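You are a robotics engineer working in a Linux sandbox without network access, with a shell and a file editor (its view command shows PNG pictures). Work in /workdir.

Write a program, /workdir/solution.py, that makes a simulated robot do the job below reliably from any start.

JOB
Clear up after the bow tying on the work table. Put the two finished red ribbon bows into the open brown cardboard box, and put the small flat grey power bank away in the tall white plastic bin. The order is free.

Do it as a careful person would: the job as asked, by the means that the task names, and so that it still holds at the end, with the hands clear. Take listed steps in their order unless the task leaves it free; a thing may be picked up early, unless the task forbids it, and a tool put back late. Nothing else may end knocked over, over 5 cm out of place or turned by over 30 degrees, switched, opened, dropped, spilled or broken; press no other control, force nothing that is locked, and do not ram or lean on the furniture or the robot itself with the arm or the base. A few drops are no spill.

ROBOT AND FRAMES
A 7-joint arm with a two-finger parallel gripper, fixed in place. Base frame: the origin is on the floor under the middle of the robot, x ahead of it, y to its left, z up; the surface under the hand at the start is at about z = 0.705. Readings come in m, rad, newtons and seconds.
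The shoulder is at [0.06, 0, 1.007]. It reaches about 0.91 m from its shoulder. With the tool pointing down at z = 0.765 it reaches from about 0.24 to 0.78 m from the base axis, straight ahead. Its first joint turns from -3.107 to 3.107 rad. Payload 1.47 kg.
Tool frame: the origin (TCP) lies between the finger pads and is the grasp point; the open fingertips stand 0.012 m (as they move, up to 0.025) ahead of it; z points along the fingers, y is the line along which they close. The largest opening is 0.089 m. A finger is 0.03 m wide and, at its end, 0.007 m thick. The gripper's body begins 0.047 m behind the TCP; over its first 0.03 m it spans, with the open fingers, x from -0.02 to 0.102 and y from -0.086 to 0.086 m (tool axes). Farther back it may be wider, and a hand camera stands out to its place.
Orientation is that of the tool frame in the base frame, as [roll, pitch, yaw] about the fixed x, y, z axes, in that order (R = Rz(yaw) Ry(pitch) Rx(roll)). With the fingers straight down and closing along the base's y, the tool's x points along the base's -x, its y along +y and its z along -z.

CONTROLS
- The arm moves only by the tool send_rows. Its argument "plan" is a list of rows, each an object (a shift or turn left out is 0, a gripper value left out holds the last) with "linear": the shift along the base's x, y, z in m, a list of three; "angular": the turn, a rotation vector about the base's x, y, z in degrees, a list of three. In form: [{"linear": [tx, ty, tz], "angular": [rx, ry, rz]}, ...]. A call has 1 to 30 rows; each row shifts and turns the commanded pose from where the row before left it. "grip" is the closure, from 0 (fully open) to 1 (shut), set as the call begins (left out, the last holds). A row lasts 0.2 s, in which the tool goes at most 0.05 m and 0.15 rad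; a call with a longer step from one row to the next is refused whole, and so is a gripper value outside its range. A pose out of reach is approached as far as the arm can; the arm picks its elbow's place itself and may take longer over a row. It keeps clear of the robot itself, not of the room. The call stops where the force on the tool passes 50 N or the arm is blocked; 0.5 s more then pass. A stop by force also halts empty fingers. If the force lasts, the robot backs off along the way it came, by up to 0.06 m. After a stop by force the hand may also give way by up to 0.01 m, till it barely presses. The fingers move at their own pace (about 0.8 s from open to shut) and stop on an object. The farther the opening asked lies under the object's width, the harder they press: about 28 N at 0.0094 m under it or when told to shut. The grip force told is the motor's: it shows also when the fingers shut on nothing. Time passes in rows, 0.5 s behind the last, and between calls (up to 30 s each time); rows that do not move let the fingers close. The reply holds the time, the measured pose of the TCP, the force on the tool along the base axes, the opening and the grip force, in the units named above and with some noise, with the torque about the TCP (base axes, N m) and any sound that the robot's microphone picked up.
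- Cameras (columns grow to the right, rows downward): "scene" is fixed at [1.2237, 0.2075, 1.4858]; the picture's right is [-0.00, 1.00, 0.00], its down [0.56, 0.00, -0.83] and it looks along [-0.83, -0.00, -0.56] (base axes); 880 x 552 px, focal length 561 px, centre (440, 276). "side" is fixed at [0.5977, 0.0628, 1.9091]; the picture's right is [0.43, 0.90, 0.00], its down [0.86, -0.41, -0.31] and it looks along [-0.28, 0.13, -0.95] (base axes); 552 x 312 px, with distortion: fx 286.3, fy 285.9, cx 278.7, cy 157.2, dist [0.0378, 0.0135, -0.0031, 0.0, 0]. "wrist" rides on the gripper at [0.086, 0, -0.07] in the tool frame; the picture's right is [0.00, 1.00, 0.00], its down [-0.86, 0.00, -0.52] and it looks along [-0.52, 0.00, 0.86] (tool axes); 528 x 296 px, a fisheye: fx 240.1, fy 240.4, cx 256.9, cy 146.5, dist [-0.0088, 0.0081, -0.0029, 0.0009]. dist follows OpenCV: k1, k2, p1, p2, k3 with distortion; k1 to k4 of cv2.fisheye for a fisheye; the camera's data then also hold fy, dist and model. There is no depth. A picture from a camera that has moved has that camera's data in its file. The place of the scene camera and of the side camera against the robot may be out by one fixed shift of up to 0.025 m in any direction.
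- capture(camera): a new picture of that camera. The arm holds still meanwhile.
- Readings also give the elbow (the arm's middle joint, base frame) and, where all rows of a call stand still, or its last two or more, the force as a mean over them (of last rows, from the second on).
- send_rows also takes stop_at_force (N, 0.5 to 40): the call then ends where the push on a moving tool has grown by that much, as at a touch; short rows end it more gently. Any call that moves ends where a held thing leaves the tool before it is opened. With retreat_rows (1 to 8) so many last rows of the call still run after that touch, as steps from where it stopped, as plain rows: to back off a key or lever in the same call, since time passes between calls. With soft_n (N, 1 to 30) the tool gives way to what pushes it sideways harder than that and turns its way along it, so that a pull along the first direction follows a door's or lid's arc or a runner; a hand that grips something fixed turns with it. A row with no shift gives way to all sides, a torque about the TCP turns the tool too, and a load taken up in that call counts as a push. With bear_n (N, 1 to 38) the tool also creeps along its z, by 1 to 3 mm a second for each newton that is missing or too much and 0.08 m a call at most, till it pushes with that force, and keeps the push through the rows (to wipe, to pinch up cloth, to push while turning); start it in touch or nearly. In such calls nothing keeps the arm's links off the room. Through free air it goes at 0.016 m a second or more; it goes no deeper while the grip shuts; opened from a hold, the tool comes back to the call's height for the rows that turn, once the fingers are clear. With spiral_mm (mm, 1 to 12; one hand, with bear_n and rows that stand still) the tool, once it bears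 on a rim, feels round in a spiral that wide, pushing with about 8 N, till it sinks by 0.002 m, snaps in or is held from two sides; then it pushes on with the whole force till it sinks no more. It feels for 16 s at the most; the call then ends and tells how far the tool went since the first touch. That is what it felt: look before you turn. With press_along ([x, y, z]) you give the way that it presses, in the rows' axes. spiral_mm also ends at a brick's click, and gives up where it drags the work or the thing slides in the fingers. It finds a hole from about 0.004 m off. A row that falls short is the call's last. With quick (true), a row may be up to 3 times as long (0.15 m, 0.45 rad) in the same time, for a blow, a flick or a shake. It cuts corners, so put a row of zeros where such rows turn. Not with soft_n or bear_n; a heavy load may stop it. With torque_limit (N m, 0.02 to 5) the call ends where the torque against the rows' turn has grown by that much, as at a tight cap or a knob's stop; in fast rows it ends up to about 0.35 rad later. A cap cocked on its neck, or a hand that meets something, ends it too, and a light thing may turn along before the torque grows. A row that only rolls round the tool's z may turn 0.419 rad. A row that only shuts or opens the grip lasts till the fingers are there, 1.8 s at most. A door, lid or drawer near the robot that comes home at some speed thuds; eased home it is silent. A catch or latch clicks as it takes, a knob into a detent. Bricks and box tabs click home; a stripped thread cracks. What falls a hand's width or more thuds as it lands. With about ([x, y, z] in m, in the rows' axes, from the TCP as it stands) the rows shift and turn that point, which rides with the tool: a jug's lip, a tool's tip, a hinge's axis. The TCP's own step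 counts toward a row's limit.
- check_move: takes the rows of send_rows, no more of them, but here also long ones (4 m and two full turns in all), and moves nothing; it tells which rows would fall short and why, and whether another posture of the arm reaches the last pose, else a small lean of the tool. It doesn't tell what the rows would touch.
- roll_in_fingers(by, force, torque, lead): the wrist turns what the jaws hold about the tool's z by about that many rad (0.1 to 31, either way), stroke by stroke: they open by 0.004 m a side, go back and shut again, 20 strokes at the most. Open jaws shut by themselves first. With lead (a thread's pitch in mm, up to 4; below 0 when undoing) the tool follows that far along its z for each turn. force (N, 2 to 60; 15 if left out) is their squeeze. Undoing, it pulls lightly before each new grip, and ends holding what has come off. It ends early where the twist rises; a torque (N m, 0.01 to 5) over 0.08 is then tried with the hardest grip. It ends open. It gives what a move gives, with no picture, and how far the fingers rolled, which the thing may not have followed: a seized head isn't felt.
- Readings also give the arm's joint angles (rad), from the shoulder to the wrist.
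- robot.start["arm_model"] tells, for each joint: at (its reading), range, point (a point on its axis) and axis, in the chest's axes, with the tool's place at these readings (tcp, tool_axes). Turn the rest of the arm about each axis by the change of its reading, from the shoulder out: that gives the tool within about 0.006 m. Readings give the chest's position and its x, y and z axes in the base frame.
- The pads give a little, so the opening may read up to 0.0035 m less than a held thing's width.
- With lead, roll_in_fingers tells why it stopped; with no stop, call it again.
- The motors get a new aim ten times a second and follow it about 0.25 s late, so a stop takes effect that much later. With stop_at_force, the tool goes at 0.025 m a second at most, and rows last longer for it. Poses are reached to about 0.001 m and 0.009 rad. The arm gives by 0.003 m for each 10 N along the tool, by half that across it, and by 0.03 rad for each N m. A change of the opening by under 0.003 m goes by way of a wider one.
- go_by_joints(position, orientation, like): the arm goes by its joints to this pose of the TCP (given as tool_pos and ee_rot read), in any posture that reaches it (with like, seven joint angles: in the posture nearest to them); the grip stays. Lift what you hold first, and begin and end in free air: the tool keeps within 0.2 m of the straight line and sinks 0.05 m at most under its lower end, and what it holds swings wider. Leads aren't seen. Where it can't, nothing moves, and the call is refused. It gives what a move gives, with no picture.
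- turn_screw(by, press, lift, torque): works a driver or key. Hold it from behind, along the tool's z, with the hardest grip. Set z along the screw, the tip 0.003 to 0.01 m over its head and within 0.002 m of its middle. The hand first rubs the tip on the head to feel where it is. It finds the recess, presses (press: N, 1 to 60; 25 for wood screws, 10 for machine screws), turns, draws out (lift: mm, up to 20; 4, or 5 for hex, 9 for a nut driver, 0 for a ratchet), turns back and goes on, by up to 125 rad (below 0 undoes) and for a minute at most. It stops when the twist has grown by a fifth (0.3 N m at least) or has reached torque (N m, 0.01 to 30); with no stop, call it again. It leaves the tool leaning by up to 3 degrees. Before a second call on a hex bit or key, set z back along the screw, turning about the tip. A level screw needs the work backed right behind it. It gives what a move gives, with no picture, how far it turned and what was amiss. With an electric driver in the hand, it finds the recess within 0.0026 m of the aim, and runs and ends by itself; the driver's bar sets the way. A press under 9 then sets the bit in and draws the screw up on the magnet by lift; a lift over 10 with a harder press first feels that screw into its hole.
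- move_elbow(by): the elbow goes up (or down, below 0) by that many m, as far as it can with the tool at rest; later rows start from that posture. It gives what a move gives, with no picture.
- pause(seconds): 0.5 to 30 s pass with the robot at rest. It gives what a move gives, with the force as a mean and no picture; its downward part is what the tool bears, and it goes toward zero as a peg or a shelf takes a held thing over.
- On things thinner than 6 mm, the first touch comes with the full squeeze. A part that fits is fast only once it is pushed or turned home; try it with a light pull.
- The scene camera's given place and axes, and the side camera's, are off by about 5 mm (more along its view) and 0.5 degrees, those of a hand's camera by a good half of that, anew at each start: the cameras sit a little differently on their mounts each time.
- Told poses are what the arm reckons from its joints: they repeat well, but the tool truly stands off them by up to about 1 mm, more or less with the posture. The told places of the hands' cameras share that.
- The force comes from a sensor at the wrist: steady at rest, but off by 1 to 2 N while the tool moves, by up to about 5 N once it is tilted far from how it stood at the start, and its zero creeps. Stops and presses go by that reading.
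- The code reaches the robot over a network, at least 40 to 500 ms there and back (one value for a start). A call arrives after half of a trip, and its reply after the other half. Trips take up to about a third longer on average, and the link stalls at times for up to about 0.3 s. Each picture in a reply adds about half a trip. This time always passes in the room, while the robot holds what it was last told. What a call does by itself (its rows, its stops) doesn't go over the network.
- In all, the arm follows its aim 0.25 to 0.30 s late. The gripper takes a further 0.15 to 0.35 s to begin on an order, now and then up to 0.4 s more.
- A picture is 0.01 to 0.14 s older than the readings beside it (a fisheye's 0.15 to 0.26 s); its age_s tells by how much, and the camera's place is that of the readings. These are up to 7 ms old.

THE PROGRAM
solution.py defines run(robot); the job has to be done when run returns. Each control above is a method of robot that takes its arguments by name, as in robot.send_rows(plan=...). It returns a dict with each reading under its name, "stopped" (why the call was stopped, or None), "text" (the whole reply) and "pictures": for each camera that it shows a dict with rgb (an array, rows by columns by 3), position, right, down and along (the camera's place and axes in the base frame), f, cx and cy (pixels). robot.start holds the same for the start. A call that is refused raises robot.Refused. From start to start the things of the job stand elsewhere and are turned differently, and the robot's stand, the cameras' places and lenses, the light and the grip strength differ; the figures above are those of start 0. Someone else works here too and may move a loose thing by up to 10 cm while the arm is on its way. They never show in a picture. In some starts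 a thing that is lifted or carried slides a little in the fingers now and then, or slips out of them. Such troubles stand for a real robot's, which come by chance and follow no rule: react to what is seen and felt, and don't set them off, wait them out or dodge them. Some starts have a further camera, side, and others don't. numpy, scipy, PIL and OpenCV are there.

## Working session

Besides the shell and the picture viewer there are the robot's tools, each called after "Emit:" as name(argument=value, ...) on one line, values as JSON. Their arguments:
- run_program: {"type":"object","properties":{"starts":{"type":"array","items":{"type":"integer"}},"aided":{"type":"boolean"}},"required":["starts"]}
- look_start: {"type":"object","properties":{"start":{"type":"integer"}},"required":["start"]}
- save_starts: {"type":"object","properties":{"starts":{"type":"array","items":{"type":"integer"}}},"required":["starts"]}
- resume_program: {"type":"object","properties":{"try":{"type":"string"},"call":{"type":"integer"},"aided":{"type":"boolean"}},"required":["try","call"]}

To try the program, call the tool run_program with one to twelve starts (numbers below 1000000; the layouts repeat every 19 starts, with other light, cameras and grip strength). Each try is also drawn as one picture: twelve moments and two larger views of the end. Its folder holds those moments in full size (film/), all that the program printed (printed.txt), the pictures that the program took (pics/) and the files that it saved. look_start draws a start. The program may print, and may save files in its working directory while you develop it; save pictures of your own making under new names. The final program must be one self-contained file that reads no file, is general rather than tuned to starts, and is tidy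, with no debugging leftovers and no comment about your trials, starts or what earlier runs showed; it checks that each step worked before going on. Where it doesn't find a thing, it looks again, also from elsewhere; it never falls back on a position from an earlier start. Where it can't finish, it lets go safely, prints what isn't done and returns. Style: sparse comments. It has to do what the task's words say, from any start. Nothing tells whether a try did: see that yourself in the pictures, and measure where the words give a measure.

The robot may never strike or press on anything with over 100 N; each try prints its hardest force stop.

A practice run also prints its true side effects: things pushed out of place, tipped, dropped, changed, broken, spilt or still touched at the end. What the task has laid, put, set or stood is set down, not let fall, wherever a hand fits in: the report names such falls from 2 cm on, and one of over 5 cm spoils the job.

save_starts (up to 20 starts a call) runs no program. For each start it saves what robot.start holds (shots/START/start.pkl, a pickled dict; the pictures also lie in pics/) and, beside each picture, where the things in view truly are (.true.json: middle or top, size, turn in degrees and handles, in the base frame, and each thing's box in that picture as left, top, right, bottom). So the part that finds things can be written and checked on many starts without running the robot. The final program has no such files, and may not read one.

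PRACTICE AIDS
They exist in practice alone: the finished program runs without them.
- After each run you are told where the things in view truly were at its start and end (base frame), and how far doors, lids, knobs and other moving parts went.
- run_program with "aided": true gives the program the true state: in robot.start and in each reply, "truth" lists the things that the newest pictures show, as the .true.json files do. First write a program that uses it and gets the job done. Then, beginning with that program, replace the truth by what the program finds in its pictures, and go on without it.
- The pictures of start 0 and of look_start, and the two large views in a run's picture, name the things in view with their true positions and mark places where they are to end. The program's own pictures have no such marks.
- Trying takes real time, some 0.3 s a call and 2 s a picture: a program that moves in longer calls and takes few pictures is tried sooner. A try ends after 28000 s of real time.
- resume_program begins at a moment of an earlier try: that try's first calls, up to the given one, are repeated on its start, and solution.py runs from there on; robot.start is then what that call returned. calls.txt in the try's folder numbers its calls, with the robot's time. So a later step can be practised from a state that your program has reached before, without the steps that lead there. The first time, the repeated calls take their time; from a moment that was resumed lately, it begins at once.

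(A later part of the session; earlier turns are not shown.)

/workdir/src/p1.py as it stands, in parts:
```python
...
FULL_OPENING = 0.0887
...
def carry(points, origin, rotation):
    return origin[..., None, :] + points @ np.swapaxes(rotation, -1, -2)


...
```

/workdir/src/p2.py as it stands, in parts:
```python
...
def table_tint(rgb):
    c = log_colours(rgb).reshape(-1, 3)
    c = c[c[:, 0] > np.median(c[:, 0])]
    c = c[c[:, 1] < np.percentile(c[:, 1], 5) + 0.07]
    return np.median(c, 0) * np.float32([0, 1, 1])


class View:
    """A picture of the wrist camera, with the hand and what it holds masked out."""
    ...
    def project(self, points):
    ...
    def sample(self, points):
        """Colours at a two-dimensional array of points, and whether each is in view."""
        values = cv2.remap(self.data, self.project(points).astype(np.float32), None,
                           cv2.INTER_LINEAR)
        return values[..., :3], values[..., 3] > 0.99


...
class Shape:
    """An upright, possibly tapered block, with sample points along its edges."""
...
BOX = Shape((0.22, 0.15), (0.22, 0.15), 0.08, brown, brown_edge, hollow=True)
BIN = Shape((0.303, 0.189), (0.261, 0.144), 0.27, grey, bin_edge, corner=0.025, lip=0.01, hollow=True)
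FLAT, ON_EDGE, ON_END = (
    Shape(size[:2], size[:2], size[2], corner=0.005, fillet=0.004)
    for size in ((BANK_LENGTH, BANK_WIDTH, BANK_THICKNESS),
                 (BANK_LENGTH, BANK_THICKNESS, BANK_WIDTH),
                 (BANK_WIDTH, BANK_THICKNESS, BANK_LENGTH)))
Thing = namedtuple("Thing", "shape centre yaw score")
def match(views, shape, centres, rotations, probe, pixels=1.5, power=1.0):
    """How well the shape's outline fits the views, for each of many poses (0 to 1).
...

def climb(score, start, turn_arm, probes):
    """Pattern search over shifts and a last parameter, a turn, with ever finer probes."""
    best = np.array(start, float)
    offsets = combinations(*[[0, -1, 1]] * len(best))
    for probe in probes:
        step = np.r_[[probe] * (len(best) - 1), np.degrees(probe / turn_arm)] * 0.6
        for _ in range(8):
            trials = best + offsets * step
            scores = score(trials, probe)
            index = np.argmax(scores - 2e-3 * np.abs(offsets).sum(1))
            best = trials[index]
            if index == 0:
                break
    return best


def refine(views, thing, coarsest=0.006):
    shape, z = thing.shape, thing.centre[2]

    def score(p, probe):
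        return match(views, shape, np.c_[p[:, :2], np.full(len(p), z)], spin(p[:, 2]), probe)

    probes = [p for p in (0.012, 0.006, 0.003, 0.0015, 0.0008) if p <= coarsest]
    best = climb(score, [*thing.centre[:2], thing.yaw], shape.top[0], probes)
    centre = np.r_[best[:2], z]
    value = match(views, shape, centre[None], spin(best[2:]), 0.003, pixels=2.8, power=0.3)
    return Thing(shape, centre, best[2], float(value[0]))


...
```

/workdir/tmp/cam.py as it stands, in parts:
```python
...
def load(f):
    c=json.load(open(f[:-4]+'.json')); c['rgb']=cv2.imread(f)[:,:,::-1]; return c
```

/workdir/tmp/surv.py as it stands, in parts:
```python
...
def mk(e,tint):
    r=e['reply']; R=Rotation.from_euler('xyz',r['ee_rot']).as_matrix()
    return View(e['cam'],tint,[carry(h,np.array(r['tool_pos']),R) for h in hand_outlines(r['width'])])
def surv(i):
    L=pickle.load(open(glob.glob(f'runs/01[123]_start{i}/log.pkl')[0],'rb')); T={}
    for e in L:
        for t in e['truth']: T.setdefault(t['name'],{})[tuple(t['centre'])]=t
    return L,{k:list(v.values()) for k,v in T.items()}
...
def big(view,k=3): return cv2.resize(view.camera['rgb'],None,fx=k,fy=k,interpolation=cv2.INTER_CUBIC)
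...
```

```bash
cd /workdir && sed -i 's/BIN = Shape((0.303, 0.189), (0.261, 0.144), 0.27, grey, bin_edge, corner=0.025, lip=0.01, hollow=True)/BIN = Shape((0.299, 0.185), (0.259, 0.142), 0.27, grey, bin_edge, corner=0.025, lip=0.0095,\n            hollow=True)/' src/p2.py && python - <<'EOF'
exec(open('tmp/t2.py').read().split("if __name__")[0])
R=[]
for i in range(38,57):
    L,T=surv(i); tint=table_tint(L[0]['cam']['rgb']); V=[mk(e,tint) for e in L]
    t=[x for x in L[2]['truth'] if x['name']=='white plastic bin'][0]; tt=Thing(BIN,np.array(t['centre']),t['yaw'],0)
    f=refine(V[2:],tt,.012); e=(f.centre-tt.centre)@V[2].axes[:,0]
    b=T['grey power bank'][0]; fb=refine(V[:1],Thing(FLAT,np.array(b['centre']),90.,0)); eb=(fb.centre-b['centre'])@V[0].axes[:,0]
    # finger symmetry
    o=[]
    for vs in (V[:1],V[1:2],V[:2]):
        r=L[0]['reply']; sh=np.arange(-.012,.0121,.0005); sc=0
        for v,e_ in zip(vs,L if len(vs)>1 or vs[0] is V[0] else L[1:]):
            r=e_['reply']; A=Rotation.from_euler('xyz',r['ee_rot']).as_matrix(); w=r['width']
            tot=0
            for s in (-1,1):
                P=np.array([[0.013,s*w/2,z] for z in np.linspace(-.02,.008,12)])
                def lum(d):
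                    Q=carry(P[None]+np.c_[0*sh,sh+d,0*sh][:,None],np.array(r['tool_pos']),A)
                    return v.sample(Q)[0][...,0].mean(1)
                tot=tot+lum(-s*.001)-lum(s*.001)
            sc=sc+tot
        o.append(sh[np.argmax(sc)]*1e3)
    print(i,'bin %5.1f bank %5.1f'%(e*1e3,eb*1e3),np.round(o,1),L[0]['reply']['width'],round(sc.max(),2)); R.append((e*1e3,o[2]))
R=np.array(R); print(R.std(0),(R[:,0]-R[:,1]).std(),np.abs(R[:,0]-R[:,1]).max())
EOF
```

```text
38 bin  -2.7 bank  -3.6 [-3.  -4.  -3.5] 0.0889 2.16
39 bin  10.3 bank  -2.4 [0.  0.5 0. ] 0.0887 3.15
40 bin   1.0 bank  -2.0 [0.  0.5 0.5] 0.0888 1.97
41 bin   1.0 bank   1.6 [2.5 1.  1.5] 0.0887 1.97
42 bin  -1.0 bank   0.0 [-3.5 -3.5 -3.5] 0.0887 2.24
43 bin  -2.7 bank  -1.1 [-2.5 -1.5 -2. ] 0.0888 2.2
44 bin  -1.4 bank   0.0 [-1.  -1.5 -1. ] 0.0887 2.64
45 bin   0.9 bank  -0.5 [-2.5 -3.5 -3. ] 0.0887 1.83
46 bin  -0.1 bank  -4.4 [-4.5 -3.  -3.5] 0.0888 1.66
47 bin   0.5 bank  -1.4 [1. 1. 1.] 0.0887 1.72
48 bin  -3.8 bank  -9.0 [-8.  -7.5 -8. ] 0.0888 1.92
49 bin  -0.4 bank  -1.0 [-3.5 -3.  -3. ] 0.0888 2.4
50 bin   1.1 bank   1.3 [-0.5 -1.5 -0.5] 0.0888 1.75
51 bin  -8.2 bank -12.3 [-10.  -10.5 -10.5] 0.0887 1.86
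52 bin   0.9 bank   1.8 [-2.  -1.  -1.5] 0.0887 1.97
53 bin  -4.1 bank  -1.6 [-1.5 -3.  -2. ] 0.089 1.69
54 bin   1.0 bank  -2.0 [-2.  -3.5 -2.5] 0.0887 1.27
55 bin  -0.8 bank  -3.6 [-2.5 -1.  -1.5] 0.0888 1.83
56 bin  -3.1 bank  -6.9 [-6.  -5.5 -5.5] 0.0887 2.18
[3.48509422 2.89234351] 2.61835750081197 10.255680000000032
```

```bash
cd /workdir && python - <<'EOF'
exec(open('tmp/t2.py').read().split("if __name__")[0])
ims=[]
for i in (39,47):
    L,T=surv(i); tint=table_tint(L[0]['cam']['rgb']); e=L[1]; v=mk(e,tint); r=e['reply']; A=Rotation.from_euler('xyz',r['ee_rot']).as_matrix(); w=r['width']
    k=5; im=(255*(big(v,k)/255.)**.5).astype(np.uint8)
    for s in (-1,1):
        for x,y,col in ((.015,0,(255,0,0)),(-.015,0,(0,255,0)),(.015,.007,(0,0,255))):
            P=np.array([[x,s*(w/2+y),z] for z in np.arange(.012,-.03,-.005)])
            for u_,v_ in (v.project(carry(P,np.array(r['tool_pos']),A))+.5)*k: cv2.circle(im,(int(u_),int(v_)),2,col,-1)
    ims.append(im[175*k:296*k,80*k:440*k]); print(e['cam']['cx'],e['cam']['cy'],e['cam']['f'],(v.position-r['tool_pos'])@A)
cv2.imwrite('tmp/a.png',np.vstack(ims)[:,:,::-1])
EOF
```

```text
256.9 146.5 240.1 [ 0.08702067  0.00049596 -0.0701831 ]
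256.9 146.5 240.1 [ 0.0854834   0.00015278 -0.06985382]
```

View /workdir/tmp/a.png

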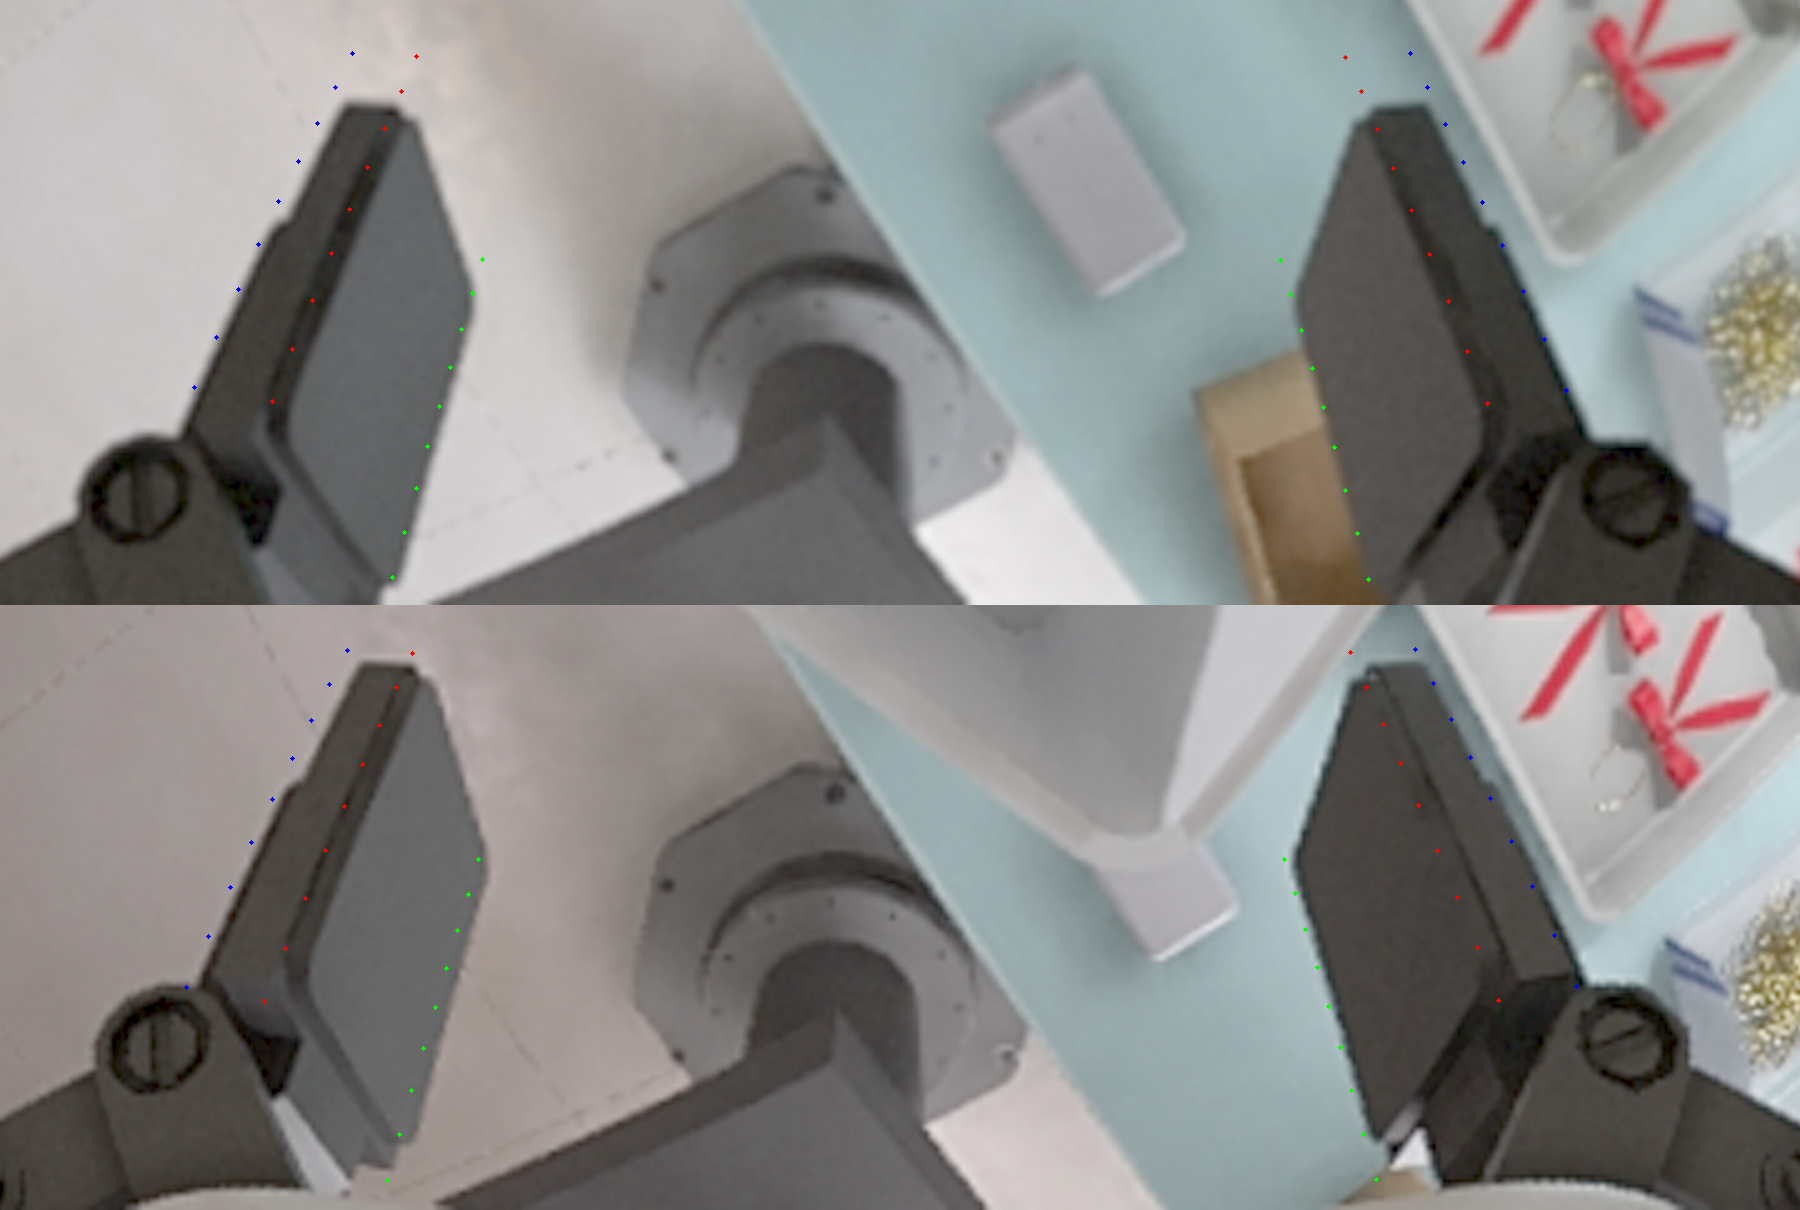

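```bash
cd /workdir && python - <<'EOF'
s=open('src/p2.py').read()
s=s.replace('''def climb(score, start, turn_arm, probes):
    """Pattern search over shifts and a last parameter, a turn, with ever finer probes."""''','''def climb(score, start, scales, probes):
    """Pattern search for the best score, with ever finer probes and steps."""''')
s=s.replace('''        step = np.r_[[probe] * (len(best) - 1), np.degrees(probe / turn_arm)] * 0.6
''','''        step = 0.6 * probe * np.array(scales)
''')
s=s.replace("[*thing.centre[:2], thing.yaw], shape.top[0], probes)","[*thing.centre[:2], thing.yaw], [1, 1, np.degrees(1 / shape.top[0])], probes)")
open('src/p2.py','w').write(s)
EOF
cat > tmp/t3.py <<'EOF'
exec(open('tmp/t2.py').read().split("if __name__")[0])
def dark_edge(inner,outer): return np.tanh(np.maximum(outer[...,0]-inner[...,0],0))
def cal(shots,wx,wy,tip,off):
    F=Shape((wx,wy),(wx,wy),.04,lambda c:np.ones(c.shape[:-1]),dark_edge)
    def score(p,probe):
        return sum(match([v],F,carry(p+[0,s*(FULL_OPENING/2+off),tip-.02],pos,A),np.tile(A,(len(p),1,1)),probe,1.0) for v,pos,A in shots for s in (-1,1))
    b=climb(score,[0,0,0],[1,1,1],(.006,.003,.0015,.0006))
    return b,score(b[None],.0006)[0]/len(shots)/2
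D=[]
for i in range(38,57):
    L,T=surv(i); tint=table_tint(L[0]['cam']['rgb'])
    D.append((L,T,tint,[(View(e['cam'],tint,[]),np.array(e['reply']['tool_pos']),Rotation.from_euler('xyz',e['reply']['ee_rot']).as_matrix()) for e in L]))
if __name__=='__main__':
  for par in [(.03,.007,.012,.0035),(.028,.007,.010,.003),(.026,.007,.010,.003),(.026,.006,.010,.003),(.024,.0065,.010,.003),(.028,.006,.010,.003),(.030,.006,.010,.003),(.032,.006,.010,.003)]:
    R=np.array([[np.r_[cal([s],*par)] for s in d[3]] for d in D])
    print(par,'mean',(R[...,:3].mean((0,1))*1e3).round(1),'sd',(R[...,:3].std((0,1))*1e3).round(1),'within',(R[...,:3].std(1).mean(0)*1e3).round(2),(R[...,:3].std(1).max(0)*1e3).round(2),R[...,3].mean().round(3))
EOF
python tmp/t3.py
```

```text
(0.03, 0.007, 0.012, 0.0035) mean [ 1.4 -1.1 -3.6] sd [1.8 1.9 4.1] within [0.38 0.45 0.92] [0.75 0.96 4.39] 0.592
(0.028, 0.007, 0.01, 0.003) mean [ 2.7 -1.1 -2.1] sd [1.7 1.9 4.2] within [0.37 0.45 0.9 ] [0.84 0.96 6.02] 0.579
(0.026, 0.007, 0.01, 0.003) mean [ 3.4 -1.1 -1.5] sd [1.7 2.  3.4] within [0.44 0.45 0.34] [1.06 0.94 0.59] 0.484
(0.026, 0.006, 0.01, 0.003) mean [ 3.9 -1.2 -1.6] sd [1.8 2.2 3.6] within [0.65 0.55 0.73] [1.53 1.18 4.47] 0.409
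(0.024, 0.0065, 0.01, 0.003) mean [ 5.  -1.2 -2.1] sd [1.7 2.  3.9] within [0.53 0.59 0.99] [1.45 1.28 6.87] 0.416
(0.028, 0.006, 0.01, 0.003) mean [ 2.8 -1.1 -1.2] sd [1.7 2.  3.4] within [0.5  0.45 0.33] [1.17 0.85 0.61] 0.477
(0.03, 0.006, 0.01, 0.003) mean [ 2.3 -1.1 -1.4] sd [1.7 1.9 3.4] within [0.39 0.42 0.47] [0.94 0.96 1.15] 0.563
(0.032, 0.006, 0.01, 0.003) mean [ 1.8 -1.1 -1.8] sd [1.7 1.9 3.5] within [0.39 0.45 0.8 ] [0.66 1.12 4.88] 0.554
```

```bash
cd /workdir && cat > tmp/t4.py <<'EOF'
exec(open('tmp/t3.py').read().rsplit("if __name__",1)[0])
def fixed(e,tint,d):
    r=e['reply']; A=Rotation.from_euler('xyz',r['ee_rot']).as_matrix()
    c=dict(e['cam']); c['position']=np.array(c['position'])-A@d
    return mk(dict(e,cam=c),tint)
for par in [None,(.03,.007,.012,.0035),(.031,.007,.012,.0035),(.03,.0065,.012,.0032),(.03,.007,.012,.003),(.031,.0075,.012,.0035)]:
    E=[];B=[];S=[]
    for L,T,tint,shots in D:
        d,sc=cal(shots[:2],*par) if par else (np.zeros(3),0); B.append(d); S.append(sc)
        V=[fixed(e,tint,d) for e in L]
        t=[x for x in L[2]['truth'] if x['name']=='white plastic bin'][0]; tt=Thing(BIN,np.array(t['centre']),t['yaw'],0)
        f=refine(V[2:],tt,.003); e=(f.centre-tt.centre)@V[2].axes[:,:2]
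        b=T['grey power bank'][0]; fb=refine(V[:1],Thing(FLAT,np.array(b['centre']),90.,0)); eb=(fb.centre-b['centre'])@V[0].axes[:,:2]
        E.append(np.r_[e*1e3,eb*1e3,f.score,fb.score])
    E=np.array(E); print(par,np.round(np.mean(S),3),(np.mean(B,0)*1e3).round(1),(np.std(B,0)*1e3).round(1),'\n   mean',E.mean(0).round(2),'sd',E.std(0).round(2),'max',np.abs(E[:,:4]).max(0).round(1),E[:,4:].min(0).round(2))
EOF
python tmp/t4.py
```

```text
None 0.0 [0. 0. 0.] [0. 0. 0.] 
   mean [-0.94 -0.35 -2.48  1.11  0.62  0.65] sd [1.83 2.58 3.53 3.03 0.05 0.28] max [ 4.1  4.9 12.3  8.6] [0.47 0.  ]
(0.03, 0.007, 0.012, 0.0035) 0.557 [ 1.5 -1.  -3. ] [1.6 1.9 3.4] 
   mean [-0.41 -1.21 -0.9   0.39  0.64  0.68] sd [1.01 1.77 2.53 2.86 0.02 0.26] max [2.1 4.7 5.6 6.3] [0.58 0.  ]
(0.031, 0.007, 0.012, 0.0035) 0.536 [ 1.2 -1.  -3.1] [1.7 1.9 3.4] 
   mean [-0.58 -1.62 -0.73  0.39  0.64  0.69] sd [0.81 1.96 2.26 2.8  0.02 0.26] max [2.1 5.8 5.6 6.3] [0.59 0.01]
(0.03, 0.0065, 0.012, 0.0032) 0.542 [ 2.  -1.  -3.7] [1.7 1.9 4. ] 
   mean [-0.24 -1.17 -0.16  0.11  0.62  0.68] sd [1.25 1.83 1.89 2.71 0.06 0.27] max [2.7 4.7 4.5 6.3] [0.4 0. ]
(0.03, 0.007, 0.012, 0.003) 0.549 [ 2.3 -1.  -3.8] [1.7 1.9 3.4] 
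   mean [-0.78 -2.42 -0.53  0.59  0.62  0.67] sd [1.18 1.89 2.38 2.5  0.03 0.27] max [2.9 5.5 6.5 6.3] [0.57 0.  ]
(0.031, 0.0075, 0.012, 0.0035) 0.509 [ 1.2 -1.  -3.4] [1.7 1.9 3.3] 
   mean [-0.43 -1.63 -0.7   0.36  0.63  0.71] sd [1.   2.17 2.33 2.59 0.02 0.26] max [2.1 5.8 6.5 6.3] [0.58 0.01]
```

```bash
cd /workdir && python - <<'EOF'
import pickle,cv2,numpy as np
L=pickle.load(open('runs/004_start1/log.pkl','rb'))
print([(t,c,np.round(r['tool_pos'],3).tolist()) for t,c,o,r in L])
ims=[o['pictures'][c]['rgb'] for t,c,o,r in L if c=='wrist'][:9]
while len(ims)%3: ims.append(ims[0]*0)
cv2.imwrite('tmp/a.png',np.vstack([np.hstack(ims[k:k+3]) for k in range(0,len(ims),3)])[:,:,::-1])
EOF
```

```text
[('b2', 'wrist', [0.65, 0.23, 0.736]), ('b3', 'wrist', [0.649, 0.23, 0.88]), ('b3', 'scene', [0.649, 0.23, 0.88]), ('b4', 'wrist', [0.385, 0.01, 0.88]), ('b5', 'wrist', [0.386, 0.01, 0.742]), ('b6', 'wrist', [0.386, 0.008, 0.9])]
```

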